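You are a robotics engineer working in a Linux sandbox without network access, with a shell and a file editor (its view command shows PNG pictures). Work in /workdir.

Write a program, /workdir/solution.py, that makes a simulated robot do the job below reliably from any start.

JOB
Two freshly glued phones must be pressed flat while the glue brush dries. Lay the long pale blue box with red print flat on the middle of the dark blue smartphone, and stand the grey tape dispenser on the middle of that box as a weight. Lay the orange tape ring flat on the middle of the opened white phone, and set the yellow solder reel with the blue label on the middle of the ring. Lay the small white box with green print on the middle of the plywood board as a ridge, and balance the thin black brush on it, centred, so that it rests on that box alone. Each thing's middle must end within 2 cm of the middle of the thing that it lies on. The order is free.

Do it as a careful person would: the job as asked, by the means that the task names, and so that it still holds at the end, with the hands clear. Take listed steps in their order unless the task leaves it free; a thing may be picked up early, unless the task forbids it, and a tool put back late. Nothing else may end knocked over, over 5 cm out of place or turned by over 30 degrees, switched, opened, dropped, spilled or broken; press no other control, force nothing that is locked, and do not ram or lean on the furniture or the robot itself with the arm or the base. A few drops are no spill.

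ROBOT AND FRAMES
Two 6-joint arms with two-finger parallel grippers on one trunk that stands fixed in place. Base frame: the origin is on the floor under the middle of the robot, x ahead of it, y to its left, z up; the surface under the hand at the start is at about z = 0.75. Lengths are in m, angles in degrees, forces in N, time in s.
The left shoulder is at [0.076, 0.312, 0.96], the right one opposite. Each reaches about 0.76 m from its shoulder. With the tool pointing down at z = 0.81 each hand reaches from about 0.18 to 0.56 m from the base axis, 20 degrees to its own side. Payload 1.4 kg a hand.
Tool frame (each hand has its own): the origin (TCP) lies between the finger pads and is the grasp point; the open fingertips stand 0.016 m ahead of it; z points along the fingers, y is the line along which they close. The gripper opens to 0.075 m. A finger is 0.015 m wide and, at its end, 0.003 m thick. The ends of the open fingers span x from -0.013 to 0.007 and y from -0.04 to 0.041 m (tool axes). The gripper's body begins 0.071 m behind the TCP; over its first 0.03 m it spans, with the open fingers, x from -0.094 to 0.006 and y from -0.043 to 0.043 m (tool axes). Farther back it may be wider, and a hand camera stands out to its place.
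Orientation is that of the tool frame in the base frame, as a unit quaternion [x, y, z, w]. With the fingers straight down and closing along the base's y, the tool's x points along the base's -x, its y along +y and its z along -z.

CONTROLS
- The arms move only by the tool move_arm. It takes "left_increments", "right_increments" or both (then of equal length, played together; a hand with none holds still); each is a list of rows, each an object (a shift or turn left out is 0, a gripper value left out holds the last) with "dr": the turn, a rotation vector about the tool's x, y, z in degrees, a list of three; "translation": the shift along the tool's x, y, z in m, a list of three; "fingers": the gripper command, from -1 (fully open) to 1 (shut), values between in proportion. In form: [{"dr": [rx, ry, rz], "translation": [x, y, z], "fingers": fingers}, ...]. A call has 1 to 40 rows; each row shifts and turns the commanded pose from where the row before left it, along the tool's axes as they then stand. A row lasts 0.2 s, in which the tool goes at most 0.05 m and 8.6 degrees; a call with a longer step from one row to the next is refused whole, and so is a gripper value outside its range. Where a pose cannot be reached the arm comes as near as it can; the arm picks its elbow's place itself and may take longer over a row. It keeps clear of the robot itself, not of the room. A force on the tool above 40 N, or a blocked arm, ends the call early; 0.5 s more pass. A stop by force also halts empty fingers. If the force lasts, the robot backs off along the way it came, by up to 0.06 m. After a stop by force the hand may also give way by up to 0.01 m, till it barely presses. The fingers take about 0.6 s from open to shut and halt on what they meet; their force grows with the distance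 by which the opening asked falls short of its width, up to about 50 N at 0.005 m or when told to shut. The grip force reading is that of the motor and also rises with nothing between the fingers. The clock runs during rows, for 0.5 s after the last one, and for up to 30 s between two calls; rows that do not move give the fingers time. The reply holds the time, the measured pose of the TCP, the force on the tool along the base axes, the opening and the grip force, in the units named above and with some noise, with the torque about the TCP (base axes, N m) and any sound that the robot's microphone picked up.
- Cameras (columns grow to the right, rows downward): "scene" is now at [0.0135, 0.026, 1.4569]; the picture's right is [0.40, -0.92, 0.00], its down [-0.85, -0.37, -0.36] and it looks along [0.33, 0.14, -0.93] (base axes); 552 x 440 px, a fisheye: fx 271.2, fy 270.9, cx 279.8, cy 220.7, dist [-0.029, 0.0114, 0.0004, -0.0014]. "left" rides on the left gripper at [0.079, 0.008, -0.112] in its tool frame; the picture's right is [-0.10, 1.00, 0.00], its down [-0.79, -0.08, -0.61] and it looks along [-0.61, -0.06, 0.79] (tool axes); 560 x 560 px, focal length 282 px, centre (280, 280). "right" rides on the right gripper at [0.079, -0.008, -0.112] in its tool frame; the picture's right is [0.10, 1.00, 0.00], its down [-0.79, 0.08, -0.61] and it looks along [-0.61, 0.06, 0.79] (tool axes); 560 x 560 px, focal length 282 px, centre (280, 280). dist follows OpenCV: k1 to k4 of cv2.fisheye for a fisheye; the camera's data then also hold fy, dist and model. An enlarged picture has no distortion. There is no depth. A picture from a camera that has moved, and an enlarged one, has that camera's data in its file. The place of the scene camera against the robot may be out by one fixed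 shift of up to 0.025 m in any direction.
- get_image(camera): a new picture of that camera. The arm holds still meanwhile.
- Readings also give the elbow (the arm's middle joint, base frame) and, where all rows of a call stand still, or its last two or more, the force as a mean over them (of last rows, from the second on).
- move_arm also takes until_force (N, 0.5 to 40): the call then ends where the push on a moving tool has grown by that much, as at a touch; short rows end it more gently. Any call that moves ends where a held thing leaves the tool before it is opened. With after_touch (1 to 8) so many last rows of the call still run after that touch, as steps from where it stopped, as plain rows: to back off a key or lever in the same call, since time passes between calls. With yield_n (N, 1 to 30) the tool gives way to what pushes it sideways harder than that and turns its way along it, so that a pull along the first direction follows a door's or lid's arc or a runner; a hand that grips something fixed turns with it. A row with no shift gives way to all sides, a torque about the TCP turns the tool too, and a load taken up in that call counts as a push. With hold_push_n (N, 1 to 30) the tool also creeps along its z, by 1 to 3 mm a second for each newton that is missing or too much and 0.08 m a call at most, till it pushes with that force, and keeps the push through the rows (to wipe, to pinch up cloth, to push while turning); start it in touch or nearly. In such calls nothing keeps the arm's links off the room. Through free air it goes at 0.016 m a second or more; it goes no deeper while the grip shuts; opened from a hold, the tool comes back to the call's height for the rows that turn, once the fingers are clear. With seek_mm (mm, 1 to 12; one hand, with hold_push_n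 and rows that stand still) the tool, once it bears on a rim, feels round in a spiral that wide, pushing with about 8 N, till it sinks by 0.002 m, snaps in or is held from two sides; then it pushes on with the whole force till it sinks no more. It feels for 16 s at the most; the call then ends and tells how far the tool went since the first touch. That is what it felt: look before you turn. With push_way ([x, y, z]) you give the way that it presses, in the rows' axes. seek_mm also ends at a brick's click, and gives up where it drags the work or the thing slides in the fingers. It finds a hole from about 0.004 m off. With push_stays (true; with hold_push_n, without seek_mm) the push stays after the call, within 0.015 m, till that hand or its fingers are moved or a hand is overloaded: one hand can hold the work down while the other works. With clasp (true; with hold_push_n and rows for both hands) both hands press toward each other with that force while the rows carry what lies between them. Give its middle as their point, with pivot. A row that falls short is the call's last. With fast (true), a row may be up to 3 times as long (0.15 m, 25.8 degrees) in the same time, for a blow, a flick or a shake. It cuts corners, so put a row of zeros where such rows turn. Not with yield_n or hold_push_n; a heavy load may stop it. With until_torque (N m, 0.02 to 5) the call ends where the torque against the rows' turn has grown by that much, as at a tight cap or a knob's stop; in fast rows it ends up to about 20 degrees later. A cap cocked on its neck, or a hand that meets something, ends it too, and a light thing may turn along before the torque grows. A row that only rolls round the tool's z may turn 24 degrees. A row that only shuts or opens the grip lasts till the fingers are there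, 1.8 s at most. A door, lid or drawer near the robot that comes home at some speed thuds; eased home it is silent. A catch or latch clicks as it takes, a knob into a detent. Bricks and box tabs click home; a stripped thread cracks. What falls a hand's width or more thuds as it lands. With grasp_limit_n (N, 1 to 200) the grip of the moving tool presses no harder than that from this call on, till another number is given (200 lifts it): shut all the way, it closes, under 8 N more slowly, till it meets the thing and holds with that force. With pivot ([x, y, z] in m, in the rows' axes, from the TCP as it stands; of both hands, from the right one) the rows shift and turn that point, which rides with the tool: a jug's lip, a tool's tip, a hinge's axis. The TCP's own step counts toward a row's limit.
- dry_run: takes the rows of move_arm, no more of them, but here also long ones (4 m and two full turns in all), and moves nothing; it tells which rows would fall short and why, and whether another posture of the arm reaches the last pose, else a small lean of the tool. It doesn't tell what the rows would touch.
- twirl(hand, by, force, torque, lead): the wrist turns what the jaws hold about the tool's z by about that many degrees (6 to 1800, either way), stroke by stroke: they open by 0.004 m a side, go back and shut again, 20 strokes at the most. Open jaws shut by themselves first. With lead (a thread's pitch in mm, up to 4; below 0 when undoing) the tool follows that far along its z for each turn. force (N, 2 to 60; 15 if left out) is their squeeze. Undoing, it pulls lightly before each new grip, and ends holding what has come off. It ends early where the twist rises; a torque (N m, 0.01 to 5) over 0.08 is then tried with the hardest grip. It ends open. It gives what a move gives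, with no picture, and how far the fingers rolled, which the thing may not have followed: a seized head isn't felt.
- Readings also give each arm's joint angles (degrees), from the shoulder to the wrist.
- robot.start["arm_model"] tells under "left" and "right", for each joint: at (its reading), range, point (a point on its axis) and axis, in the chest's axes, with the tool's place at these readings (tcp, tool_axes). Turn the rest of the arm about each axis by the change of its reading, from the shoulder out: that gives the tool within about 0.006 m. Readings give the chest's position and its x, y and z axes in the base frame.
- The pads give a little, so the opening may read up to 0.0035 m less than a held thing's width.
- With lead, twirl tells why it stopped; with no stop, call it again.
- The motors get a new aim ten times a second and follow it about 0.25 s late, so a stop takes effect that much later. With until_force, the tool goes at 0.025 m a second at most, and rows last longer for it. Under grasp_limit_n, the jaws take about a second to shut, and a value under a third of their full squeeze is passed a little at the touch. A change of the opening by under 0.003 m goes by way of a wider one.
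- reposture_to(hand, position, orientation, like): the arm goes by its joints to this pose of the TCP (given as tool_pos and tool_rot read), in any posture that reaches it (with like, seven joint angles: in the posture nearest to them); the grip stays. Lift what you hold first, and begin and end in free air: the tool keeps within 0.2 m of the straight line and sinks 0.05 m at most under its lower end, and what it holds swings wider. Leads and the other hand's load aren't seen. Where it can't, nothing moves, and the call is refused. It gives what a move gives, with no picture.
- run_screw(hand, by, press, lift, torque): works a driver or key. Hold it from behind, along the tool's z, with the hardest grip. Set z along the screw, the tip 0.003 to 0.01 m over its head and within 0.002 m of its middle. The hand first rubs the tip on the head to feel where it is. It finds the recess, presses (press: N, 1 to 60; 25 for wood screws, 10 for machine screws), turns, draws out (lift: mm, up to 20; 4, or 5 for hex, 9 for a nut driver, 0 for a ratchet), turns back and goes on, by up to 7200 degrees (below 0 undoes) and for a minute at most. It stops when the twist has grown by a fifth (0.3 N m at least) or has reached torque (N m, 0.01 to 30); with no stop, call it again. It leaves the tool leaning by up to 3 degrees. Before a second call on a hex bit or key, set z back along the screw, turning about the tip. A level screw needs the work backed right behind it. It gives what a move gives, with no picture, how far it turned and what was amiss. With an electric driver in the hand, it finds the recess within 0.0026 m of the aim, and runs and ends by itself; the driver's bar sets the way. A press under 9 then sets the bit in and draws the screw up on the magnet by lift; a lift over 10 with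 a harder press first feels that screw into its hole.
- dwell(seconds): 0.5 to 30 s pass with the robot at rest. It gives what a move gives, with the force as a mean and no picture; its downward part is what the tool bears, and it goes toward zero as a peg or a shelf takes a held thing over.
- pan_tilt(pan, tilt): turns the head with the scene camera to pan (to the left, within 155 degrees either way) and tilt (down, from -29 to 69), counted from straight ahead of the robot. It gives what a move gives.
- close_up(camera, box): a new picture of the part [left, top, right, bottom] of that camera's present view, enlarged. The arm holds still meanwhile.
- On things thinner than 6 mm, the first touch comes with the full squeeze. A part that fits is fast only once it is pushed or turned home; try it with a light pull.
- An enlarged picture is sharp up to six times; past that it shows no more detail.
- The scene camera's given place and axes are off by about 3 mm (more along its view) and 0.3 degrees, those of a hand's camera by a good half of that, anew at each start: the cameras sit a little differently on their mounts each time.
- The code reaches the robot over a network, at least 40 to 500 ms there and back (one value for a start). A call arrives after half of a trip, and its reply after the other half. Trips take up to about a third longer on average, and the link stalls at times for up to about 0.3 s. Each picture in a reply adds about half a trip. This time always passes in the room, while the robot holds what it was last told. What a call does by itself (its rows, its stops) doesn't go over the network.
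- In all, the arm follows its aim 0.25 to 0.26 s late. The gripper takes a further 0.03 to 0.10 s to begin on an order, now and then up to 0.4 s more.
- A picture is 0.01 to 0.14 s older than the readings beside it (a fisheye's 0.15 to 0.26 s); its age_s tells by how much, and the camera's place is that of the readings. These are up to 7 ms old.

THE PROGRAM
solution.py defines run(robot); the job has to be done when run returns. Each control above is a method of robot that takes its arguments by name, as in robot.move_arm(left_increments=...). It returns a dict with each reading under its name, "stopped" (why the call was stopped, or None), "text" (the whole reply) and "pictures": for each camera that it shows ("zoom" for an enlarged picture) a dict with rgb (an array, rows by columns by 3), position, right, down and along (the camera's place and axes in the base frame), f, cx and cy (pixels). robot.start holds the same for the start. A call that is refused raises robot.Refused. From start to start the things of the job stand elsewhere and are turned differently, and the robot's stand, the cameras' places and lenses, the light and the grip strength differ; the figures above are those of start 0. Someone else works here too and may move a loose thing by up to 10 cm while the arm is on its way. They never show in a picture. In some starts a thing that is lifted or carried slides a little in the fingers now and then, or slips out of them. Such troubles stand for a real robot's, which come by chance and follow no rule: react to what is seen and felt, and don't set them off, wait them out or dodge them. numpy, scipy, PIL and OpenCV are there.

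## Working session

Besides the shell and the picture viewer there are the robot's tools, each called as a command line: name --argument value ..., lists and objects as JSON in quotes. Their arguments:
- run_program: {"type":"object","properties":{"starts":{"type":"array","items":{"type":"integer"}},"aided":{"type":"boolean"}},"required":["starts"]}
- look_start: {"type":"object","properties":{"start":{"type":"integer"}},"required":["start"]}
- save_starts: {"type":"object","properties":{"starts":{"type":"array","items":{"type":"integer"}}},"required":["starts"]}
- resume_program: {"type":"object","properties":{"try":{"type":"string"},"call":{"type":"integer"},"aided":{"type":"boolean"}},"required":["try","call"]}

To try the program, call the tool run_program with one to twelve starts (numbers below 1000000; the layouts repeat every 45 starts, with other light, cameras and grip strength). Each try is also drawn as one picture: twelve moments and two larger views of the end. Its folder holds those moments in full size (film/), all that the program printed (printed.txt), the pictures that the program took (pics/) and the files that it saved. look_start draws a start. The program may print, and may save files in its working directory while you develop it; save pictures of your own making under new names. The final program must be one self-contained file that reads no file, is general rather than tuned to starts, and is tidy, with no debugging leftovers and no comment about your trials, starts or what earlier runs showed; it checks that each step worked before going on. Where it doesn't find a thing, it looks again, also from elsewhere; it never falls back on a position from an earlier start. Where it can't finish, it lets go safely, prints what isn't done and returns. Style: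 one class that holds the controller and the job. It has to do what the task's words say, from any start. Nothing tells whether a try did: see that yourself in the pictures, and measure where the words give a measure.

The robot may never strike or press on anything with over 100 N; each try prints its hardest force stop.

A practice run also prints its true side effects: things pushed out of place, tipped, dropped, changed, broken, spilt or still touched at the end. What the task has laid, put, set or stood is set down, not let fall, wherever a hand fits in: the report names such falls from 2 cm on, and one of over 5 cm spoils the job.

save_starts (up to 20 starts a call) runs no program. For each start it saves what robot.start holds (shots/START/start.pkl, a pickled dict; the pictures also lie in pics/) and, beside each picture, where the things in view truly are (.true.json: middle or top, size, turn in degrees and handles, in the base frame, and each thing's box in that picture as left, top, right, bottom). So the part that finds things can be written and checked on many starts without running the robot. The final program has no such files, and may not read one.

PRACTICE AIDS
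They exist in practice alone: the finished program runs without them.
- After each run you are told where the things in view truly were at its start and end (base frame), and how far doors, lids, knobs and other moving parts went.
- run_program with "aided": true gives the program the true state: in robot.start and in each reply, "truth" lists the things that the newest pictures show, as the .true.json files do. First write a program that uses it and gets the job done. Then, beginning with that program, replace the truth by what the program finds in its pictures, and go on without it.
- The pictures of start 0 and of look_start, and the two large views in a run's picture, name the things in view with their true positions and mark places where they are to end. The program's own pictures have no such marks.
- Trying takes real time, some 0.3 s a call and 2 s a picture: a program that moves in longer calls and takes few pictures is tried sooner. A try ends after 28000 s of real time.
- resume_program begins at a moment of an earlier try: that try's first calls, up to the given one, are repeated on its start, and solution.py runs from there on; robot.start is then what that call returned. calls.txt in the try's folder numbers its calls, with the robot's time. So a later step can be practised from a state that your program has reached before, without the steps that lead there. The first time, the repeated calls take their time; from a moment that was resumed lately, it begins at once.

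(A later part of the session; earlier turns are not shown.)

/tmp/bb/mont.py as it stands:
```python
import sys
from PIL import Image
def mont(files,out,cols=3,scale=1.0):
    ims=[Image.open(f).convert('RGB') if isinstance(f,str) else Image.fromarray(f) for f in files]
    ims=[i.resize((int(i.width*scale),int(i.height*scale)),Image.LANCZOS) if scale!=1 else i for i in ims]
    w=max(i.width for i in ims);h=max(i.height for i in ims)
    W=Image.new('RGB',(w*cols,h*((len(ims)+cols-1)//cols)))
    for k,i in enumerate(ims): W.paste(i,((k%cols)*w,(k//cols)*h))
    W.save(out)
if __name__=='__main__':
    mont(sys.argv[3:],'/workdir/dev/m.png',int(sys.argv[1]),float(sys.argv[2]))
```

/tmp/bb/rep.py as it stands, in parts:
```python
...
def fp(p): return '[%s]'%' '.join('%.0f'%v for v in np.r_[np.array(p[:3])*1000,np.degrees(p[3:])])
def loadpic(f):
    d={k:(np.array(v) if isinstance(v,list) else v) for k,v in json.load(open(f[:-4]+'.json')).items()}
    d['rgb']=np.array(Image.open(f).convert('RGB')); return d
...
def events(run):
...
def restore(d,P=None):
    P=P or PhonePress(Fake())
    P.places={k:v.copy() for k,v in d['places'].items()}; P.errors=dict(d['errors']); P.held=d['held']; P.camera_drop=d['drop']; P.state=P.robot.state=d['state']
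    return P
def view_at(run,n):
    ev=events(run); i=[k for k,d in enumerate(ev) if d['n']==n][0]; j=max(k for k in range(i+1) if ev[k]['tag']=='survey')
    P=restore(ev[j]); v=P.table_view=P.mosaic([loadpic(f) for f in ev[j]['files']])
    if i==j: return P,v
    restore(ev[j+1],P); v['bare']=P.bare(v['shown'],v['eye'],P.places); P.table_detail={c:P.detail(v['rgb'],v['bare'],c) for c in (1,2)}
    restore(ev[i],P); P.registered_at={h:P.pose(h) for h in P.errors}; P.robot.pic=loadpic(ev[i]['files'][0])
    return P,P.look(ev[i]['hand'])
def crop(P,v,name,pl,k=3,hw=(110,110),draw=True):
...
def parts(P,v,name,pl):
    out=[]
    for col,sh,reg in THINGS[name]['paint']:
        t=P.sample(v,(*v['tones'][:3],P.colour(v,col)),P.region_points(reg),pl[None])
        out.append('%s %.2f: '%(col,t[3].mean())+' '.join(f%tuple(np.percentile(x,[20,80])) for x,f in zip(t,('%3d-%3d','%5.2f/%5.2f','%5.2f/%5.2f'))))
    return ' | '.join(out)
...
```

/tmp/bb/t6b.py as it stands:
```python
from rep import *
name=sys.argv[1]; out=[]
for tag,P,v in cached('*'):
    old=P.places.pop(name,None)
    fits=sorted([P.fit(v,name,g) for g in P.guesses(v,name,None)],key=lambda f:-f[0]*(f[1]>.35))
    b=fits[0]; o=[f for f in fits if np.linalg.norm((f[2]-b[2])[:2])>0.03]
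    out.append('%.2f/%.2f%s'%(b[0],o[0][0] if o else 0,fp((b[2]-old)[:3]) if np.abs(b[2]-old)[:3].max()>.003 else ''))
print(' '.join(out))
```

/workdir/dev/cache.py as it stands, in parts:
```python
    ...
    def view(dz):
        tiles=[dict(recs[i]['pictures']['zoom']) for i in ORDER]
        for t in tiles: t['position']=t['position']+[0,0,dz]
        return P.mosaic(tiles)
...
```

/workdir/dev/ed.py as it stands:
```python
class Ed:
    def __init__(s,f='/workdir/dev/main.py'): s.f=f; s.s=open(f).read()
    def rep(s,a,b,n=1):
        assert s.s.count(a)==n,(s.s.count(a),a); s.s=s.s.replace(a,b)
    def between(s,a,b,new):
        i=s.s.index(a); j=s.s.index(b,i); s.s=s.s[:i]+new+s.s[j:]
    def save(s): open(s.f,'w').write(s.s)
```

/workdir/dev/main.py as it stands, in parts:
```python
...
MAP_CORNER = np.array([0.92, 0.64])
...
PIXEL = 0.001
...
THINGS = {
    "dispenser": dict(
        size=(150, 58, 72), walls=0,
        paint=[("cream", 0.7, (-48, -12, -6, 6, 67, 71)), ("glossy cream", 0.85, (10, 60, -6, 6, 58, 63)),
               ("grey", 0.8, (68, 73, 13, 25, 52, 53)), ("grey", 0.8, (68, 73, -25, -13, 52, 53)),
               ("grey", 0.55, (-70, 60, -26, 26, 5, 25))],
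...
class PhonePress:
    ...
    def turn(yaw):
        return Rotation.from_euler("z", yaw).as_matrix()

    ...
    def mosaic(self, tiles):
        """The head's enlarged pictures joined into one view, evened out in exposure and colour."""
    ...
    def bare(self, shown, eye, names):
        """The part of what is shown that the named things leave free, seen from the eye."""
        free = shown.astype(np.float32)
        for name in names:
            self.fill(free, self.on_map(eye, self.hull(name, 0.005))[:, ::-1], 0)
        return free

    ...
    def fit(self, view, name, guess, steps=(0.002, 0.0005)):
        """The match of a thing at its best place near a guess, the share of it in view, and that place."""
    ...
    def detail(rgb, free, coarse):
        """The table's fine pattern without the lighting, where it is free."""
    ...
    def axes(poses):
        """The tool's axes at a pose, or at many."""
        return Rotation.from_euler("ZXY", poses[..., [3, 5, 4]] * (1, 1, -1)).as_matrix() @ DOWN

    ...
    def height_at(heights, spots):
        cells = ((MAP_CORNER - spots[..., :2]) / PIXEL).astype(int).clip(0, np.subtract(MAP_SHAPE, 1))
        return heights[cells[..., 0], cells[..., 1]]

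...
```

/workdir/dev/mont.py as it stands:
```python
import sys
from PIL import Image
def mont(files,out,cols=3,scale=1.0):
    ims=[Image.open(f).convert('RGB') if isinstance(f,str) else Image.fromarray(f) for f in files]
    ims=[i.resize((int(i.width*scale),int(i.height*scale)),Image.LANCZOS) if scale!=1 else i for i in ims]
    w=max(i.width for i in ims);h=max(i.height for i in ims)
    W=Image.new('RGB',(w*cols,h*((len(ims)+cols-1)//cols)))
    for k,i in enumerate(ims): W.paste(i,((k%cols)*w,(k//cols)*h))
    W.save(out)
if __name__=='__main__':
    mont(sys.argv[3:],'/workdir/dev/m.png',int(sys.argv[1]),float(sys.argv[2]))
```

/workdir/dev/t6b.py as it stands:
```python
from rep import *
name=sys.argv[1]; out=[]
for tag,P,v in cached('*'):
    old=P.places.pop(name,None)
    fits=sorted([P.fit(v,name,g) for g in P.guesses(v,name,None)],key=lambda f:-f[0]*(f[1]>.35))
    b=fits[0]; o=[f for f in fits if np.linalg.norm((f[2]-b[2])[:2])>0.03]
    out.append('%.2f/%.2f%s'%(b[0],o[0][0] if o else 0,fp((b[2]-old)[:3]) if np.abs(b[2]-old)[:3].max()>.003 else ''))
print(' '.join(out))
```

View /workdir/runs/024_start276/film.png

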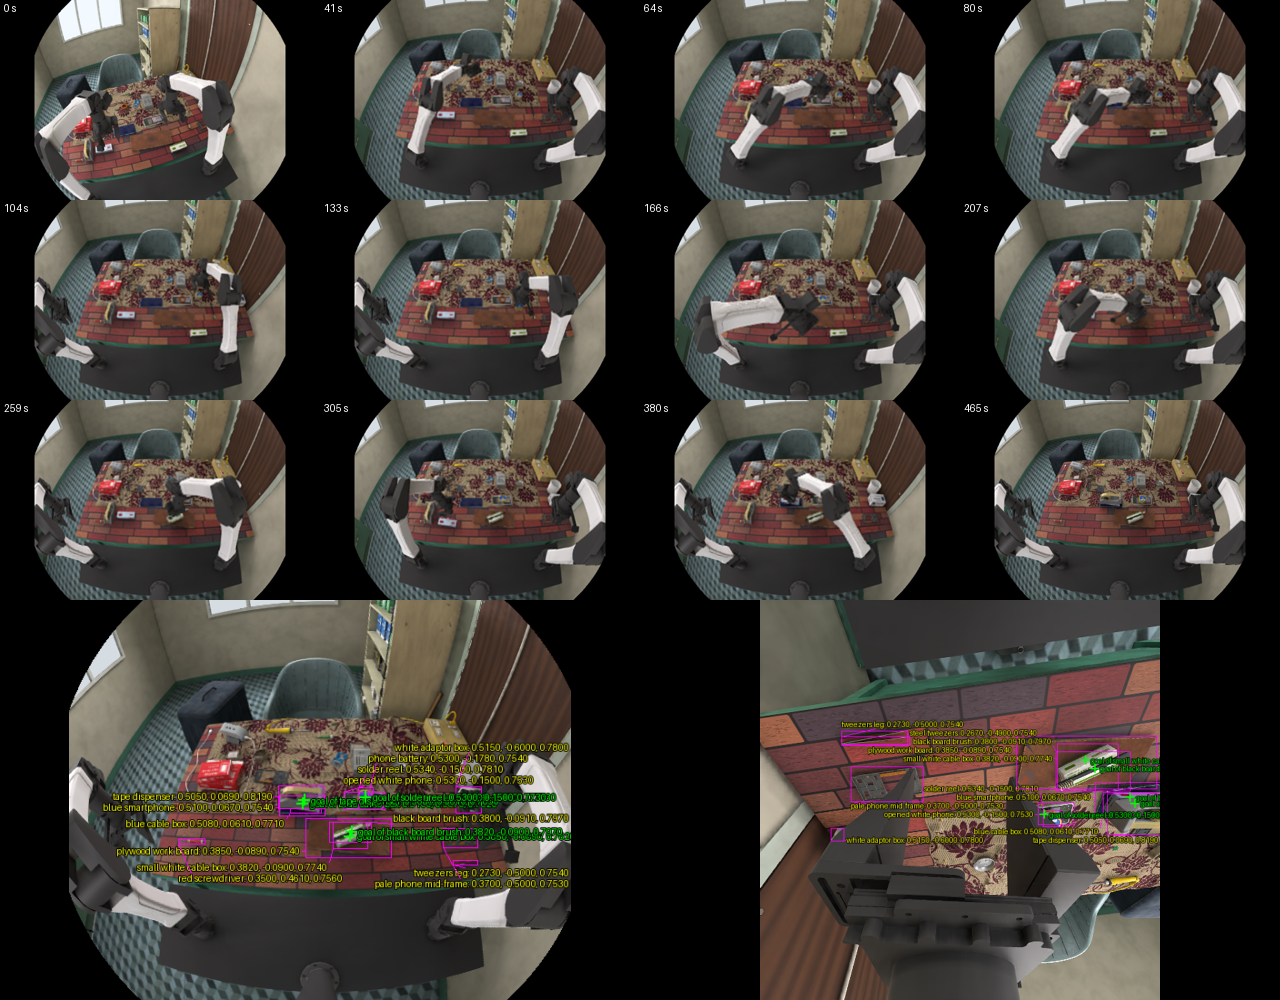

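```bash
cd /workdir/dev && python3 - <<'EOF'
from ed import Ed
e=Ed()
e.rep('''        view["bare"] = self.bare(view["shown"], view["eye"], self.places)
        self.table_detail = {coarse: self.detail(view["rgb"], view["bare"], coarse) for coarse in (1, 2)}
''','''        rgb, bare = view["rgb"], self.bare(view["shown"], view["eye"], self.places)
        view.clear()
        view.update(rgb=rgb, bare=bare, detail={coarse: self.detail(rgb, bare, coarse) for coarse in (1, 2)})
''')
e.rep('''        self.table_detail = {}
''','')
e.rep('self.table_detail[coarse]','self.table_view["detail"][coarse]')
e.between('''        yaws = np.radians(np.arange(0, 360, 30 if''','''        spots = MAP_CORNER - np.indices''','''        best, yaws = np.zeros((2, *shape[::-1]))
        for yaw in np.radians(np.arange(0, 360, 30 if THINGS[name].get("round") else 5)):
            shares = []
            for points, layer in layers:
                kernel = np.zeros((2 * half + 1,) * 2, np.float32)
                cells = (half - (points @ self.turn(yaw).T)[:, :2] / PIXEL / coarse).round().astype(int)
                np.add.at(kernel, tuple(cells.T), 1 / len(cells))
                shares.append(cv2.filter2D(layer, -1, kernel, borderType=cv2.BORDER_CONSTANT))
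            scores = np.min(shares, 0).clip(0, 1) + np.mean(np.clip(shares, 0, 1.3), 0)
            yaws[scores > best] = yaw
            best = np.maximum(best, scores)
''')
e.rep('yaws[turns[cell]]','yaws[cell]')
e.rep('''        spots = poses[:, None, :3] + points @ self.axes(poses).transpose(0, 2, 1)
        return (spots[..., 2] - self.height_at(heights, spots)).min(1)
''','''        room = []
        for some in np.array_split(poses, len(poses) // 1000 + 1):
            spots = some[:, None, :3] + points @ self.axes(some).transpose(0, 2, 1)
            room.append((spots[..., 2] - self.height_at(heights, spots)).min(1))
        return np.concatenate(room)
''')
e.save()
EOF
sed -i "s/P.table_detail={c:P.detail/v['detail']={c:P.detail/" rep.py; python3 t13.py; python3 t6b.py ring; python3 mock.py "[0,6,30]" | cut -c1-150; ./build.sh
```

```text
start peak RSS 92 MB now 92 traced 0 peak 0 cpu 0.5
events peak RSS 93 MB now 93 traced 0 peak 0 cpu 0.6
(552, 552, 3)
tiles peak RSS 102 MB now 102 traced 6 peak 7 cpu 0.6
survey peak RSS 241 MB now 175 traced 43 peak 133 cpu 1.9
survey peak RSS 267 MB now 229 traced 43 peak 166 cpu 3.1
plan ring peak RSS 267 MB now 230 traced 43 peak 68 cpu 5.7
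plan reel peak RSS 267 MB now 230 traced 43 peak 52 cpu 5.9
plan white box peak RSS 267 MB now 230 traced 43 peak 62 cpu 6.4
plan brush peak RSS 267 MB now 230 traced 43 peak 58 cpu 6.5
plan blue box peak RSS 267 MB now 230 traced 43 peak 60 cpu 6.9
plan dispenser peak RSS 267 MB now 230 traced 43 peak 58 cpu 7.0
look peak RSS 267 MB now 265 traced 81 peak 157 cpu 8.6
search peak RSS 267 MB now 266 traced 89 peak 122 cpu 9.4
search peak RSS 267 MB now 266 traced 101 peak 135 cpu 12.1
1.87/0.73 1.90/0.89 1.87/0.84 1.92/0.64 1.89/0.64 1.82/0.65 1.89/0.56 1.85/0.66 1.79/0.64 1.90/0.75 1.91/0.59 1.88/0.68 1.89/0.68 1.90/0.76 1.89/0.68 1.87/0.68 1.87/0.84 1.23/1.23[-300 655 -7] 1.82/0.73 1.24/1.25[-354 694 -7] 1.85/0.85 1.66/1.01 1.89/0.80 0.78/1.33[-34 9 38] 1.83/0.72 0.87/1.36[-33 5 38] 1.96/0.69 0.70/1.26[-350 697 -7] 1.87/0.58 0.87/1.30[-31 6 38]
0 HOOK [745 93 775 -66 45 43]|rig l45 RIM31 3.9|rel r25 0.0|whx r15 0.3|brh r15 0.1|blx l25 0.6|dir l35 0.5 w0.5 
6 rig l45 RIM31 4.1|rel r15 0.0|whx l30 0.2|brh r15 0.5|blx l15 0.5|dir l25 0.4 w0.4 
30 rig l40 0.3|rel r25 0.1|whx l15 0.1|brh r30 1.4|blx l20 0.8|dir l30 0.5 w0.5 
built
```

run_program --starts '[276,300,283,302,304,305]' --aided true

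```text
start 276: the program ran to its end; ended at 376 s after 258 calls; force stops 0; side effects: none; picture: runs/025_start276/film.png
truly, at the start (base frame, m): blue cable box middle [0.403, 0.23, 0.762], turned 90.0 degrees; blue smartphone middle [0.51, 0.067, 0.754], turned 180.0 degrees; tape dispenser middle [0.405, 0.348, 0.786], turned -180.0 degrees; heat tape roll middle [0.73, 0.034, 0.756], turned 0.0 degrees; opened white phone middle [0.53, -0.15, 0.753], turned 90.0 degrees; solder reel middle [0.58, -0.281, 0.763], turned 90.0 degrees; small white cable box middle [0.275, -0.233, 0.765], turned 90.0 degrees; plywood work board middle [0.385, -0.089, 0.754], turned 84.0 degrees; black board brush middle [0.442, -0.368, 0.758], turned 180.0 degrees; phone battery middle [0.53, -0.178, 0.754], turned 91.0 degrees; pale phone mid-frame middle [0.37, -0.5, 0.753], turned 90.0 degrees; tweezers leg middle [0.273, -0.5, 0.754], turned to -0.0 degrees (shut 0.0, open 5.0); steel tweezers middle [0.267, -0.49, 0.754], turned 90.0 degrees; steel parts dish middle [0.692, -0.312, 0.757], turned 90.0 degrees; red screwdriver middle [0.35, 0.461, 0.756], turned 90.0 degrees; dark phone mid-frame middle [0.64, 0.195, 0.753], turned 82.0 degrees
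truly, at the end (base frame, m): blue cable box middle [0.506, 0.068, 0.771], turned 90.0 degrees; blue smartphone middle [0.51, 0.067, 0.754], turned -180.0 degrees; tape dispenser middle [0.503, 0.067, 0.819], turned 90.0 degrees; heat tape roll middle [0.528, -0.148, 0.762], turned 15.0 degrees; opened white phone middle [0.53, -0.15, 0.753], turned 90.0 degrees; solder reel middle [0.531, -0.144, 0.781], turned 90.0 degrees; small white cable box middle [0.382, -0.089, 0.774], turned 114.0 degrees; plywood work board middle [0.385, -0.089, 0.754], turned 84.0 degrees; black board brush middle [0.384, -0.092, 0.797], turned -66.0 degrees; red screwdriver middle [0.35, 0.461, 0.756], turned 90.0 degrees; steel tweezers middle [0.267, -0.49, 0.754], turned 90.0 degrees; tweezers leg middle [0.273, -0.5, 0.754], turned to -0.0 degrees (shut 0.0, open 5.0); pale phone mid-frame middle [0.37, -0.5, 0.753], turned 90.0 degrees; phone battery middle [0.53, -0.178, 0.754], turned 91.0 degrees; white adaptor box middle [0.515, -0.6, 0.78], turned 86.0 degrees
truly, parts that move: tweezers leg turns from 0 (shut) to 5 (open) degrees: -0 at the start, -0 to -0 on the way, -0 at the end; far board screw turns from 0 (shut) to 360 (open) degrees: 0 at the start, 0 to 0 on the way, 0 at the end; near board screw turns from 0 (shut) to 360 (open) degrees: 0 at the start, 0 to 0 on the way, 0 at the end; phone louder key slides from 0 (shut) to 1 (open) mm: -0 at the start, -0 to -0 on the way, -0 at the end
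The job is done.

start 300: the program ran to its end; ended at 388 s after 261 calls; force stops 0; side effects: none; picture: runs/025_start300/film.png
truly, at the start (base frame, m): blue cable box middle [0.369, 0.361, 0.762], turned 90.0 degrees; blue smartphone middle [0.56, 0.167, 0.754], turned 180.0 degrees; tape dispenser middle [0.447, 0.451, 0.786], turned 180.0 degrees; heat tape roll middle [0.676, 0.182, 0.756], turned -175.0 degrees; opened white phone middle [0.58, -0.05, 0.753], turned 90.0 degrees; solder reel middle [0.63, -0.181, 0.763], turned 90.0 degrees; small white cable box middle [0.341, -0.088, 0.765], turned 90.0 degrees; plywood work board middle [0.45, 0.05, 0.754], turned 90.0 degrees; black board brush middle [0.487, -0.221, 0.758], turned 180.0 degrees; phone battery middle [0.58, -0.078, 0.754], turned 91.0 degrees; tweezers leg middle [0.323, -0.4, 0.754], turned to -0.0 degrees (shut 0.0, open 5.0); steel tweezers middle [0.317, -0.39, 0.754], turned 90.0 degrees; pale phone mid-frame middle [0.42, -0.4, 0.753], turned 90.0 degrees; red screwdriver middle [0.4, 0.561, 0.756], turned 90.0 degrees; dark phone mid-frame middle [0.69, 0.295, 0.753], turned 82.0 degrees
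truly, at the end (base frame, m): blue cable box middle [0.559, 0.169, 0.771], turned 90.0 degrees; blue smartphone middle [0.56, 0.168, 0.754], turned 180.0 degrees; tape dispenser middle [0.563, 0.167, 0.819], turned 100.0 degrees; heat tape roll middle [0.587, -0.049, 0.763], turned -174.0 degrees; opened white phone middle [0.579, -0.049, 0.753], turned 91.0 degrees; solder reel middle [0.594, -0.045, 0.782], turned 92.0 degrees; small white cable box middle [0.444, 0.048, 0.774], turned 131.0 degrees; plywood work board middle [0.45, 0.05, 0.754], turned 90.0 degrees; black board brush middle [0.44, 0.054, 0.797], turned -70.0 degrees; steel tweezers middle [0.317, -0.39, 0.754], turned 90.0 degrees; tweezers leg middle [0.323, -0.4, 0.754], turned to -0.0 degrees (shut 0.0, open 5.0); pale phone mid-frame middle [0.42, -0.4, 0.753], turned 90.0 degrees; red screwdriver middle [0.4, 0.561, 0.756], turned 90.0 degrees; white adaptor box middle [0.565, -0.5, 0.78], turned 86.0 degrees
truly, parts that move: tweezers leg turns from 0 (shut) to 5 (open) degrees: -0 at the start, -0 to -0 on the way, -0 at the end; far board screw turns from 0 (shut) to 360 (open) degrees: 0 at the start, 0 to 0 on the way, 0 at the end; near board screw turns from 0 (shut) to 360 (open) degrees: 0 at the start, 0 to 0 on the way, 0 at the end; phone louder key slides from 0 (shut) to 1 (open) mm: -0 at the start, -0 to -0 on the way, -0 at the end; phone quieter key slides from 0 (shut) to 1 (open) mm: -0 at the start, -0 to -0 on the way, -0 at the end; phone power key slides from 0 (shut) to 1 (open) mm: -0 at the start, -0 to -0 on the way, -0 at the end
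Trouble: the reel has left the fingers.
The job is done.

start 283: the program ran to its end; ended at 285 s after 230 calls; force stops 0; side effects: none; picture: runs/025_start283/film.png
truly, at the start (base frame, m): blue cable box middle [0.276, 0.129, 0.762], turned 90.0 degrees; blue smartphone middle [0.51, 0.067, 0.754], turned 180.0 degrees; tape dispenser middle [0.416, 0.292, 0.787], turned 180.0 degrees; heat tape roll middle [0.61, -0.023, 0.756], turned -47.0 degrees; opened white phone middle [0.53, -0.15, 0.753], turned 90.0 degrees; solder reel middle [0.58, -0.281, 0.763], turned 90.0 degrees; small white cable box middle [0.447, -0.275, 0.765], turned 90.0 degrees; plywood work board middle [0.316, -0.068, 0.754], turned -28.0 degrees; black board brush middle [0.482, -0.387, 0.758], turned 180.0 degrees; phone battery middle [0.53, -0.178, 0.754], turned 91.0 degrees; tweezers leg middle [0.273, -0.5, 0.754], turned to -0.0 degrees (shut 0.0, open 5.0); steel tweezers middle [0.267, -0.49, 0.754], turned 90.0 degrees; pale phone mid-frame middle [0.37, -0.5, 0.753], turned 90.0 degrees
truly, at the end (base frame, m): blue cable box middle [0.511, 0.068, 0.771], turned 91.0 degrees; blue smartphone middle [0.51, 0.067, 0.754], turned -180.0 degrees; tape dispenser middle [0.512, 0.069, 0.819], turned 91.0 degrees; heat tape roll middle [0.535, -0.15, 0.762], turned -51.0 degrees; opened white phone middle [0.53, -0.149, 0.753], turned 90.0 degrees; solder reel middle [0.537, -0.15, 0.781], turned 93.0 degrees; small white cable box middle [0.306, -0.066, 0.774], turned 62.0 degrees; plywood work board middle [0.316, -0.068, 0.754], turned -28.0 degrees; black board brush middle [0.308, -0.068, 0.797], turned -119.0 degrees; steel tweezers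 middle [0.267, -0.49, 0.754], turned 90.0 degrees; red screwdriver middle [0.35, 0.461, 0.756], turned 90.0 degrees; tweezers leg middle [0.273, -0.5, 0.754], turned to -0.0 degrees (shut 0.0, open 5.0); pale phone mid-frame middle [0.37, -0.5, 0.753], turned 90.0 degrees; phone battery middle [0.529, -0.179, 0.754], turned 91.0 degrees; white adaptor box middle [0.515, -0.6, 0.78], turned 86.0 degrees
truly, parts that move: tweezers leg turns from 0 (shut) to 5 (open) degrees: -0 at the start, -0 to -0 on the way, -0 at the end; far board screw turns from 0 (shut) to 360 (open) degrees: 0 at the start, 0 to 0 on the way, 0 at the end; near board screw turns from 0 (shut) to 360 (open) degrees: 0 at the start, 0 to 0 on the way, 0 at the end; phone louder key slides from 0 (shut) to 1 (open) mm: -0 at the start, -0 to -0 on the way, -0 at the end; phone power key slides from 0 (shut) to 1 (open) mm: -0 at the start, -0 to -0 on the way, -0 at the end; phone quieter key slides from 0 (shut) to 1 (open) mm: -0 at the start, -0 to -0 on the way, -0 at the end
The job is done.

start 302: the program ran to its end; ended at 309 s after 224 calls; force stops 0; side effects: none; picture: runs/025_start302/film.png
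truly, at the start (base frame, m): blue cable box middle [0.298, 0.188, 0.762], turned 90.0 degrees; blue smartphone middle [0.51, 0.068, 0.754], turned -180.0 degrees; tape dispenser middle [0.448, 0.29, 0.786], turned -180.0 degrees; heat tape roll middle [0.703, 0.058, 0.756], turned 107.0 degrees; opened white phone middle [0.53, -0.15, 0.753], turned 90.0 degrees; solder reel middle [0.58, -0.281, 0.763], turned 90.0 degrees; small white cable box middle [0.408, -0.218, 0.765], turned 90.0 degrees; plywood work board middle [0.317, -0.038, 0.754], turned -10.0 degrees; black board brush middle [0.313, -0.365, 0.758], turned -180.0 degrees; phone battery middle [0.53, -0.178, 0.754], turned 92.0 degrees; red screwdriver middle [0.35, 0.461, 0.756], turned 90.0 degrees; dark phone mid-frame middle [0.64, 0.195, 0.753], turned 82.0 degrees
truly, at the end (base frame, m): blue cable box middle [0.509, 0.063, 0.771], turned 90.0 degrees; blue smartphone middle [0.51, 0.068, 0.754], turned -180.0 degrees; tape dispenser middle [0.508, 0.063, 0.819], turned 98.0 degrees; heat tape roll middle [0.53, -0.153, 0.762], turned 104.0 degrees; opened white phone middle [0.53, -0.15, 0.753], turned 90.0 degrees; solder reel middle [0.534, -0.153, 0.781], turned 87.0 degrees; small white cable box middle [0.317, -0.039, 0.774], turned 60.0 degrees; plywood work board middle [0.317, -0.038, 0.754], turned -10.0 degrees; black board brush middle [0.315, -0.041, 0.797], turned -120.0 degrees; red screwdriver middle [0.35, 0.461, 0.756], turned 90.0 degrees; steel tweezers middle [0.267, -0.49, 0.754], turned 90.0 degrees; tweezers leg middle [0.273, -0.5, 0.754], turned to -0.0 degrees (shut 0.0, open 5.0); pale phone mid-frame middle [0.37, -0.5, 0.753], turned 90.0 degrees; phone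 battery middle [0.53, -0.178, 0.754], turned 91.0 degrees; white adaptor box middle [0.515, -0.6, 0.78], turned 86.0 degrees
truly, parts that move: tweezers leg turns from 0 (shut) to 5 (open) degrees: -0 at the start, -0 to -0 on the way, -0 at the end; far board screw turns from 0 (shut) to 360 (open) degrees: 0 at the start, 0 to 0 on the way, 0 at the end; near board screw turns from 0 (shut) to 360 (open) degrees: 0 at the start, 0 to 0 on the way, 0 at the end; phone louder key slides from 0 (shut) to 1 (open) mm: -0 at the start, -0 to -0 on the way, -0 at the end; phone quieter key slides from 0 (shut) to 1 (open) mm: -0 at the start, -0 to -0 on the way, -0 at the end
The job is done.

start 304: the program ran to its end; ended at 312 s after 252 calls; force stops 0; side effects: none; picture: runs/025_start304/film.png
truly, at the start (base frame, m): blue cable box middle [0.327, 0.257, 0.762], turned 90.0 degrees; blue smartphone middle [0.51, 0.067, 0.754], turned 180.0 degrees; tape dispenser middle [0.451, 0.281, 0.786], turned -180.0 degrees; heat tape roll middle [0.703, 0.013, 0.756], turned -84.0 degrees; opened white phone middle [0.53, -0.15, 0.753], turned 90.0 degrees; solder reel middle [0.58, -0.281, 0.763], turned 90.0 degrees; small white cable box middle [0.336, -0.248, 0.765], turned 90.0 degrees; plywood work board middle [0.356, 0.005, 0.754], turned -72.0 degrees; black board brush middle [0.45, -0.407, 0.758], turned 180.0 degrees; red screwdriver middle [0.35, 0.461, 0.756], turned 90.0 degrees; dark phone mid-frame middle [0.64, 0.195, 0.753], turned 82.0 degrees; phone battery middle [0.53, -0.178, 0.754], turned 91.0 degrees; red glue box middle [0.625, 0.41, 0.81], turned 95.0 degrees; red tool kit box middle [0.64, 0.402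, 0.771], turned 84.0 degrees; small green sensor board middle [0.72, 0.11, 0.75], turned 90.0 degrees; flux tin middle [0.751, 0.251, 0.767], turned 90.0 degrees
truly, at the end (base frame, m): blue cable box middle [0.506, 0.069, 0.771], turned 90.0 degrees; blue smartphone middle [0.51, 0.068, 0.754], turned 180.0 degrees; tape dispenser middle [0.507, 0.07, 0.819], turned 89.0 degrees; heat tape roll middle [0.526, -0.144, 0.762], turned -68.0 degrees; opened white phone middle [0.53, -0.15, 0.753], turned 90.0 degrees; solder reel middle [0.53, -0.144, 0.781], turned 96.0 degrees; small white cable box middle [0.356, 0.004, 0.774], turned 118.0 degrees; plywood work board middle [0.356, 0.005, 0.754], turned -72.0 degrees; black board brush middle [0.355, 0.011, 0.797], turned -62.0 degrees; steel tweezers middle [0.267, -0.49, 0.754], turned 90.0 degrees; tweezers leg middle [0.273, -0.5, 0.754], turned to -0.0 degrees (shut 0.0, open 5.0); red screwdriver middle [0.35, 0.461, 0.756], turned 90.0 degrees; pale phone mid-frame middle [0.37, -0.5, 0.753], turned 90.0 degrees; white adaptor box middle [0.515, -0.6, 0.78], turned 86.0 degrees; phone battery middle [0.53, -0.178, 0.754], turned 91.0 degrees; red glue box middle [0.625, 0.41, 0.81], turned 95.0 degrees
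truly, parts that move: tweezers leg turns from 0 (shut) to 5 (open) degrees: -0 at the start, -0 to -0 on the way, -0 at the end; far board screw turns from 0 (shut) to 360 (open) degrees: 0 at the start, 0 to 0 on the way, 0 at the end; near board screw turns from 0 (shut) to 360 (open) degrees: 0 at the start, 0 to 0 on the way, 0 at the end; phone louder key slides from 0 (shut) to 1 (open) mm: -0 at the start, -0 to -0 on the way, -0 at the end; phone quieter key slides from 0 (shut) to 1 (open) mm: -0 at the start, -0 to -0 on the way, -0 at the end; phone power key slides from 0 (shut) to 1 (open) mm: -0 at the start, -0 to -0 on the way, -0 at the end
The job is done.

start 305: the program ran to its end; ended at 406 s after 253 calls; force stops 0; side effects: none; picture: runs/025_start305/film.png
truly, at the start (base frame, m): blue cable box middle [0.33, 0.261, 0.762], turned 90.0 degrees; blue smartphone middle [0.51, 0.167, 0.754], turned 180.0 degrees; tape dispenser middle [0.483, 0.368, 0.786], turned 180.0 degrees; heat tape roll middle [0.735, 0.113, 0.756], turned -21.0 degrees; opened white phone middle [0.53, -0.05, 0.753], turned 90.0 degrees; solder reel middle [0.58, -0.181, 0.763], turned 90.0 degrees; small white cable box middle [0.348, -0.185, 0.765], turned 90.0 degrees; plywood work board middle [0.312, 0.008, 0.754], turned -18.0 degrees; black board brush middle [0.365, -0.315, 0.758], turned 180.0 degrees; phone battery middle [0.53, -0.078, 0.754], turned 91.0 degrees; pale phone mid-frame middle [0.37, -0.4, 0.753], turned 90.0 degrees; tweezers leg middle [0.273, -0.4, 0.754], turned to -0.0 degrees (shut 0.0, open 5.0); steel tweezers middle [0.267, -0.39, 0.754], turned 90.0 degrees; dark phone mid-frame middle [0.64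, 0.295, 0.753], turned 82.0 degrees; steel parts dish middle [0.692, -0.212, 0.757], turned 90.0 degrees; iron stand middle [0.733, -0.053, 0.792], turned 90.0 degrees
truly, at the end (base frame, m): blue cable box middle [0.506, 0.164, 0.771], turned 91.0 degrees; blue smartphone middle [0.51, 0.168, 0.754], turned 180.0 degrees; tape dispenser middle [0.502, 0.16, 0.819], turned 89.0 degrees; heat tape roll middle [0.532, -0.051, 0.762], turned -4.0 degrees; opened white phone middle [0.531, -0.051, 0.753], turned 90.0 degrees; solder reel middle [0.535, -0.052, 0.781], turned 94.0 degrees; small white cable box middle [0.311, 0.007, 0.774], turned 112.0 degrees; plywood work board middle [0.312, 0.008, 0.754], turned -18.0 degrees; black board brush middle [0.308, 0.004, 0.797], turned -68.0 degrees; steel tweezers middle [0.267, -0.39, 0.754], turned 90.0 degrees; tweezers leg middle [0.273, -0.4, 0.754], turned to -0.0 degrees (shut 0.0, open 5.0); red screwdriver middle [0.35, 0.561, 0.756], turned 90.0 degrees; pale phone mid-frame middle [0.374, -0.401, 0.753], turned 90.0 degrees; white adaptor box middle [0.515, -0.5, 0.78], turned 86.0 degrees
truly, parts that move: tweezers leg turns from 0 (shut) to 5 (open) degrees: -0 at the start, -0 to -0 on the way, -0 at the end; far board screw turns from 0 (shut) to 360 (open) degrees: 0 at the start, 0 to 0 on the way, 0 at the end; near board screw turns from 0 (shut) to 360 (open) degrees: 0 at the start, 0 to 0 on the way, 0 at the end; phone louder key slides from 0 (shut) to 1 (open) mm: -0 at the start, -0 to -0 on the way, -0 at the end; phone quieter key slides from 0 (shut) to 1 (open) mm: -0 at the start, -0 to -0 on the way, -0 at the end; phone power key slides from 0 (shut) to 1 (open) mm: -0 at the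 start, -0 to -0 on the way, -0 at the end
Trouble: the fingers did not close on the brush.
The job is done.
```

```bash
cd /workdir; grep -B16 -A3 "TROUBLE" runs/025_start305/dbg.txt | cut -c1-190; echo; grep -h "track" runs/025_*/dbg.txt | grep -v "True stay 1.[3-9]\|seen 0.[0-2]" | cut -c1-170; ls runs/024_start276/pics/*.png | xargs -n1 basename | sed 's/.png//' | grep -v zoom | tr '\n' ' '
```

```text
126 202.1    errs dispenser(0 3) reel(-13 -2) blue box(0 3) white box(-1 1) smartphone(0 0) white phone(3 -3) board(-2 0) ring(1 -1) brush(-3 -5) TRUE {'ring': 1, 'reel': 3, 'white box': 1}
126 202.1    miss {'ring': 1.9, 'reel': 2.7, 'white box': 0.7} missing []
126 202.1 ADVANCE brush [366 -340 750 -1]
126 202.1   plan brush  white box 0.38 right [364 -340 767 -1 15 0]
127 209.8     fingers 30 -> 31.2 0.0 [-0 0 1 0 0 0]
128 211.9     go right [364 -340 857 -1 15 0] off [2 -0 5 -0 1 -0] calls 1 slack 3.3 F [ 2.6 -1.5  1.4]
129 211.9   look right 272 275 [ 3.1  0.1 -1.9] [ -1.6 -23.2   3.3] 
129 211.9    track brush True stay 1.48 seen 1.00 best 1.48 [0 0 0 1]   (-3 -5)
129 211.9   plan brush  white box 0.38 right [364 -340 767 -1 15 0]
130 215.8     go right [364 -340 801 -1 15 0] off [-1 2 0 0 0 0] calls 1 slack 3.5 F [-0.4 -0.3  2.1]
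131 215.8   look right 227 226 [ 3.2 -0.1 -2. ] [ -1.8 -22.3   2. ] 
131 215.8    track brush True stay 1.40 seen 1.00 best 1.40 [1 0 0 1]  search 1.40 1.00 [0 0 0 1] (-3 -5)
131 215.8   plan brush  white box 0.38 right [364 -340 767 -1 15 0]
134 223.7     go right [364 -340 770 -1 15 0] off [0 -0 2 0 -0 -0] calls 3 slack 3.1 F [-3.5  0.2  9.7]
135 225.8     press [0 0 0 0 -0 0] F [-4.2  0.1  7. ]
136 228.6     fingers 0 -> 0.0 0.1 [3 -2 1 0 1 -1]
136 228.6 TROUBLE RuntimeError('the fingers did not close on the brush')
137 230.1     fingers 30 -> 29.9 0.2 [1 2 -0 -0 0 0]
139 232.6     go right [369 -340 809 -0 15 -0] off [1 -0 -0 0 0 0] calls 2 slack 3.6 F [ 0.3 -0.2 -2.3]
140 234.1     go right [370 -341 814 -0 15 -0] off [-1 0 -1 0 -0 0] calls 1 slack 3.6 F [-0.2  0.1 -2.8]

 21  48.2    track ring True stay 0.56 seen 1.00 best 0.60 [8 -4 0 37] MOVED [12 36 0 183] search 1.89 0.96 [12 36 0 183] (0 -0)
 20  35.7    track ring True stay 0.63 seen 1.00 best 0.74 [10 1 0 43] MOVED [-12 28 0 -90] search 1.86 1.00 [-12 28 0 -90] (-0 1)
156 191.2    track brush True stay 0.68 seen 1.00 best 1.68 [-6 2 0 0] MOVED [-6 2 0 0]  (0 -1)
156 191.2    track white box True stay 0.78 seen 0.85 best 1.77 [-8 3 0 1] MOVED [-8 3 0 1]  (1 -1)
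154 225.9    track brush True stay 1.27 seen 1.00 best 1.29 [-4 -1 0 1]  search 1.29 0.95 [-16 -0 0 1] (-4 0)
186 269.0    track brush True stay 0.53 seen 1.00 best 1.74 [-9 -1 0 -1] MOVED [-9 -1 0 -1]  (-1 -1)
186 269.0    track white box True stay 1.00 seen 0.69 best 1.77 [-7 -2 0 1] MOVED [-7 -2 0 1]  (1 1)
224 327.7    track dispenser True stay 1.29 seen 0.87 best 1.29 [3 -1 0 -0]  search 1.34 0.80 [-17 -0 0 -1] (1 2)
228 335.2    track dispenser True stay 1.23 seen 0.87 best 1.24 [4 -1 0 0]  search 1.26 0.68 [-54 -0 0 -2] (1 2)
261 385.7    track dispenser True stay 0.85 seen 1.00 best 1.23 [-9 -3 0 7] MOVED [-9 -3 0 7] search 1.26 1.00 [-9 -2 0 372] (-11 -1)
 57  76.3    track ring True stay 1.19 seen 1.00 best 1.89 [-4 8 0 -3] MOVED [-4 8 0 -3]  (1 1)
187 232.4    track blue box True stay 1.23 seen 1.00 best 1.23 [-2 -1 0 0]  search 0.67 0.60 [60 50 0 100] (1 -0)
192 309.1    track blue box True stay 1.24 seen 1.00 best 1.24 [-2 -1 0 1]  search 0.65 0.73 [-7 -34 0 138] (0 2)
000_left 000_right 000_scene 006_scene 019_left 022_left 039_left 072_right 078_right 082_right 097_right 121_left 127_left 140_left 165_right 168_right 181_right 183_right 209_left 213_left 230_right 236_right 249_right 252_right 274_left 277_left 290_left 
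```

```bash
cd /workdir/dev && tail -22 ../runs/025_start305/dbg.txt | cut -c1-260 | grep -v "  go right" | tail -16; cat > t9.py <<'EOF'
from rep import *
ev=events('025_start305'); d=ev[-1]; P=restore(d); v=P.mosaic([loadpic(f) for f in d['files']]); P.table_view=v
T=d['truth']; off=P.places['smartphone'][:2]-T['smartphone']['centre'][:2]
true=np.r_[T['dispenser']['centre'][:2]+off,P.places['dispenser'][2],np.radians(T['dispenser']['yaw']+180)]
f=P.fit(v,'dispenser',P.places['dispenser']); g=P.fit(v,'dispenser',true,(0.0005,))
print(fp(P.places['dispenser']),fp(true),f[0],fp(f[2]),g[0],fp(g[2])); print(parts(P,v,'dispenser',f[2])); print(parts(P,v,'dispenser',g[2]))
a=np.hstack([crop(P,v,'dispenser',true,2,draw=0),crop(P,v,'dispenser',f[2],2,draw=2),crop(P,v,'dispenser',g[2],2,draw=2)])
b=np.hstack([cv2.resize(np.array(Image.open('/workdir/runs/024_start276/pics/%s.png'%n).convert('RGB')),(440,440),interpolation=cv2.INTER_AREA) for n in ('230_right','236_right','249_right')])
Image.fromarray(np.vstack([a,b])).save('/tmp/a.png')
EOF
python3 t9.py
```

```text
229 367.6     go left [485 351 781 1 15 0] off [0 0 1 -0 0 -0] calls 2 slack 5.0 F [3.1 0.6 0.7]
230 369.1     fingers 0 -> 57.7 60.1 [-1 1 -1 0 -0 -0]
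233 373.2     go left [484 352 801 1 15 -0] off [-2 -1 1 -0 -0 0] calls 2 slack 4.7 F [ 4.4  1.3 -7.3]
234 374.7     go left [483 351 832 1 15 0] off [-3 0 -3 -0 -0 -0] calls 1 slack 4.2 F [-0.9  0.9 -8.5]
237 381.1     go left [510 147 834 -90 15 0] off [2 0 1 -0 -0 0] calls 3 slack 2.4 F [-4.4  2.1 -6.6]
238 381.1   look left 173 159 [0.6 0.3 0.6] [  5.7 -17.1   0.4] 
238 381.1    track blue box True stay 0.70 seen 0.00 best 0.70 [0 0 0 0]  search 0.83 0.24 [-15 53 0 413] (1 1)
240 387.2     go left [510 147 819 -90 15 0] off [-1 -1 -1 -0 -0 -0] calls 2 slack 2.8 F [ 4.7 -1.6 -4. ]
241 390.5     press [-1 0 -3 -0 0 1] F [ 6.2 -2.3  1.9]
242 392.8     fingers 75 -> 74.6 0.1 [-1 -1 0 -0 -0 -0]
243 394.9     go left [508 146 907 -90 15 1] off [1 0 -8 0 1 0] calls 1 slack 1.4 F [-3.   0.4 -3.2]
244 396.3     go left [508 146 911 -90 16 1] off [1 0 1 0 -0 0] calls 1 slack 1.4 F [-0.2  0.4 -2.6]
247 402.5     go left [220 480 1000 29 0 0] off [-4 -1 5 0 0 0] calls 3 slack 0.5 F [-3.8 -4.6 -5.2]
253 402.5 SURVEY drop 5 real 580 dispenser [507 142 783 -91]; reel [525 -75 769 -5]; blue box [510 145 759 -270]; white box [313 -12 759 -249]; smartphone [513 147 750 90]; white phone [537 -74 750 89]; board [313 -12 750 342]; ring [536 -73 757 100]; brush [3
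253 402.5    errs dispenser(2 2) reel(-13 -2) blue box(1 1) white box(-2 1) smartphone(0 -1) white phone(3 -3) board(-2 0) ring(1 -1) brush(-3 2) TRUE {'ring': 1, 'reel': 3, 'white box': 1, 'brush': 4, 'blue box': 6, 'dispenser': 6}
253 402.5    miss {'ring': 1.9, 'reel': 3.0, 'white box': 0.7, 'brush': 4.8, 'blue box': 3.9, 'dispenser': 4.5} missing []
[509 145 783 -90] [505 139 783 269] 1.4521485376325278 [507 142 783 -91] 1.4395081965493106 [507 141 783 269]
cream 1.00: 172-250  0.04/ 0.05  0.09/ 0.12 | glossy cream 1.00: 166-176  0.05/ 0.05  0.11/ 0.12 | grey 1.00: 125-175  0.01/ 0.02 -0.01/ 0.00 | grey 1.00: 129-167  0.01/ 0.02 -0.00/ 0.00 | grey 0.69: 100-145  0.01/ 0.05 -0.01/ 0.09
cream 1.00: 172-250  0.04/ 0.05  0.09/ 0.12 | glossy cream 1.00: 166-176  0.05/ 0.05  0.11/ 0.12 | grey 1.00: 117-168  0.01/ 0.02 -0.01/ 0.00 | grey 1.00: 117-166  0.01/ 0.02 -0.00/ 0.00 | grey 0.68:  98-148  0.01/ 0.05 -0.01/ 0.10
```

View /tmp/a.png

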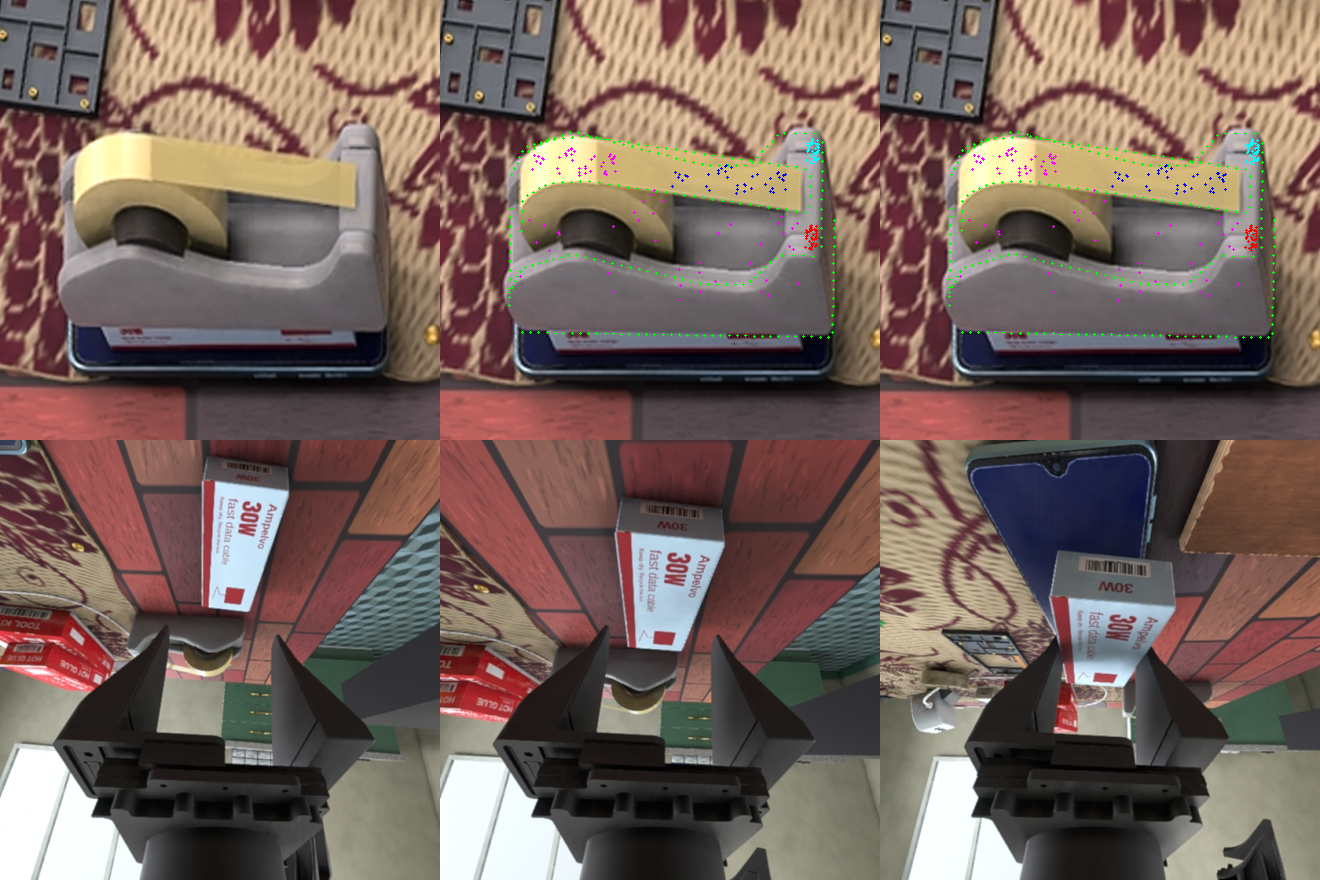

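```bash
cd /workdir/dev && grep -H "track blue box True stay 1.2" ../runs/025_*/dbg.txt | cut -c1-110; cat > t9.py <<'EOF'
from rep import *
ev=events('025_start300'); d=ev[-1]; P=restore(d); v=P.mosaic([loadpic(f) for f in d['files']]); P.table_view=v
T=d['truth']; off=P.places['smartphone'][:2]-T['smartphone']['centre'][:2]
true=np.r_[T['dispenser']['centre'][:2]+off,P.places['dispenser'][2],np.radians(T['dispenser']['yaw']+180)]
f=P.fit(v,'dispenser',P.places['dispenser']); g=P.fit(v,'dispenser',true,(0.0005,))
print(fp(P.places['dispenser']),fp(true),f[0],fp(f[2]),g[0],fp(g[2])); print(parts(P,v,'dispenser',f[2])); print(parts(P,v,'dispenser',g[2]))
a=[crop(P,v,'dispenser',f[2],2,draw=2),crop(P,v,'dispenser',g[2],2,draw=2)]
P,v=view_at('025_start300',228); pl=P.places['dispenser']; print(parts(P,v,'dispenser',pl)); a.append(crop(P,v,'dispenser',pl,2,draw=2))
b=[cv2.resize(np.array(Image.open('/workdir/runs/024_start276/pics/%s.png'%n).convert('RGB')),(440,440),interpolation=cv2.INTER_AREA) for n in ('209_left','213_left')]
import subprocess
for l in subprocess.getoutput('grep -H "track blue box True stay 1.2" /workdir/runs/025_*/dbg.txt').splitlines():
    run=l.split('/')[3]; n=int(l.split(':')[1].split()[0]); P,v=view_at(run,n); pl=P.places['blue box']; print(run,parts(P,v,'blue box',pl))
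b.append(crop(P,v,'blue box',pl,2,draw=2))
Image.fromarray(np.vstack([np.hstack(a),np.hstack(b)])).save('/tmp/a.png')
EOF
python3 t9.py
```

```text
../runs/025_start302/dbg.txt:208 288.5    track blue box True stay 1.25 seen 0.03 best 1.26 [4 2 0 6]  search 
../runs/025_start304/dbg.txt:187 232.4    track blue box True stay 1.23 seen 1.00 best 1.23 [-2 -1 0 0]  searc
../runs/025_start305/dbg.txt:192 309.1    track blue box True stay 1.24 seen 1.00 best 1.24 [-2 -1 0 1]  searc
[556 157 783 -80] [557 155 783 280] 1.2334292558855082 [547 154 783 -73] 0.8691709272779111 [559 155 783 280]
cream 0.95: 189-201 -0.01/ 0.02  0.09/ 0.11 | glossy cream 0.84: 142-200 -0.01/ 0.00  0.02/ 0.10 | grey 0.98: 159-215 -0.00/-0.00 -0.00/-0.00 | grey 0.98: 126-187 -0.00/ 0.01 -0.00/ 0.01 | grey 0.87: 106-160  0.00/ 0.01 -0.00/ 0.00
cream 0.05: 223-227 -0.01/-0.01 -0.02/-0.00 | glossy cream 1.00: 197-204 -0.01/-0.00  0.09/ 0.10 | grey 0.99: 131-202 -0.00/ 0.00 -0.01/ 0.00 | grey 1.00: 141-184 -0.00/ 0.00 -0.00/ 0.00 | grey 0.71: 102-170  0.00/ 0.03  0.00/ 0.10
cream 0.45: 196-210 -0.01/-0.01 -0.02/ 0.05 | glossy cream 0.39: 210-210 -0.01/-0.01 -0.02/-0.01 | grey 1.00: 177-205 -0.00/ 0.00 -0.01/-0.00 | grey 1.00: 191-208 -0.01/ 0.00 -0.01/-0.00 | grey 0.70: 102-210 -0.01/ 0.02 -0.02/ 0.04
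025_start302 white 0.00: 206-246  0.03/ 0.04  0.10/ 0.11 | white 0.18: 103-137  0.00/ 0.03  0.00/ 0.09 | red 0.00: 184-208  0.00/ 0.00 -0.01/-0.00 | red 0.00: 242-246  0.03/ 0.04  0.10/ 0.11
025_start304 white 0.40: 232-285 -0.07/-0.02 -0.03/-0.03 | white 0.05: 253-272 -0.07/-0.07 -0.03/-0.03 | red 1.00: 115-121  0.35/ 0.36 -0.03/-0.02 | red 0.19: 150-200  0.06/ 0.17 -0.03/-0.03
025_start305 white 0.44: 207-274 -0.07/-0.02 -0.04/-0.03 | white 0.14: 298-323 -0.07/-0.07 -0.04/-0.03 | red 1.00: 132-135  0.35/ 0.35 -0.03/-0.03 | red 0.20: 129-184  0.03/ 0.16 -0.04/-0.03
```

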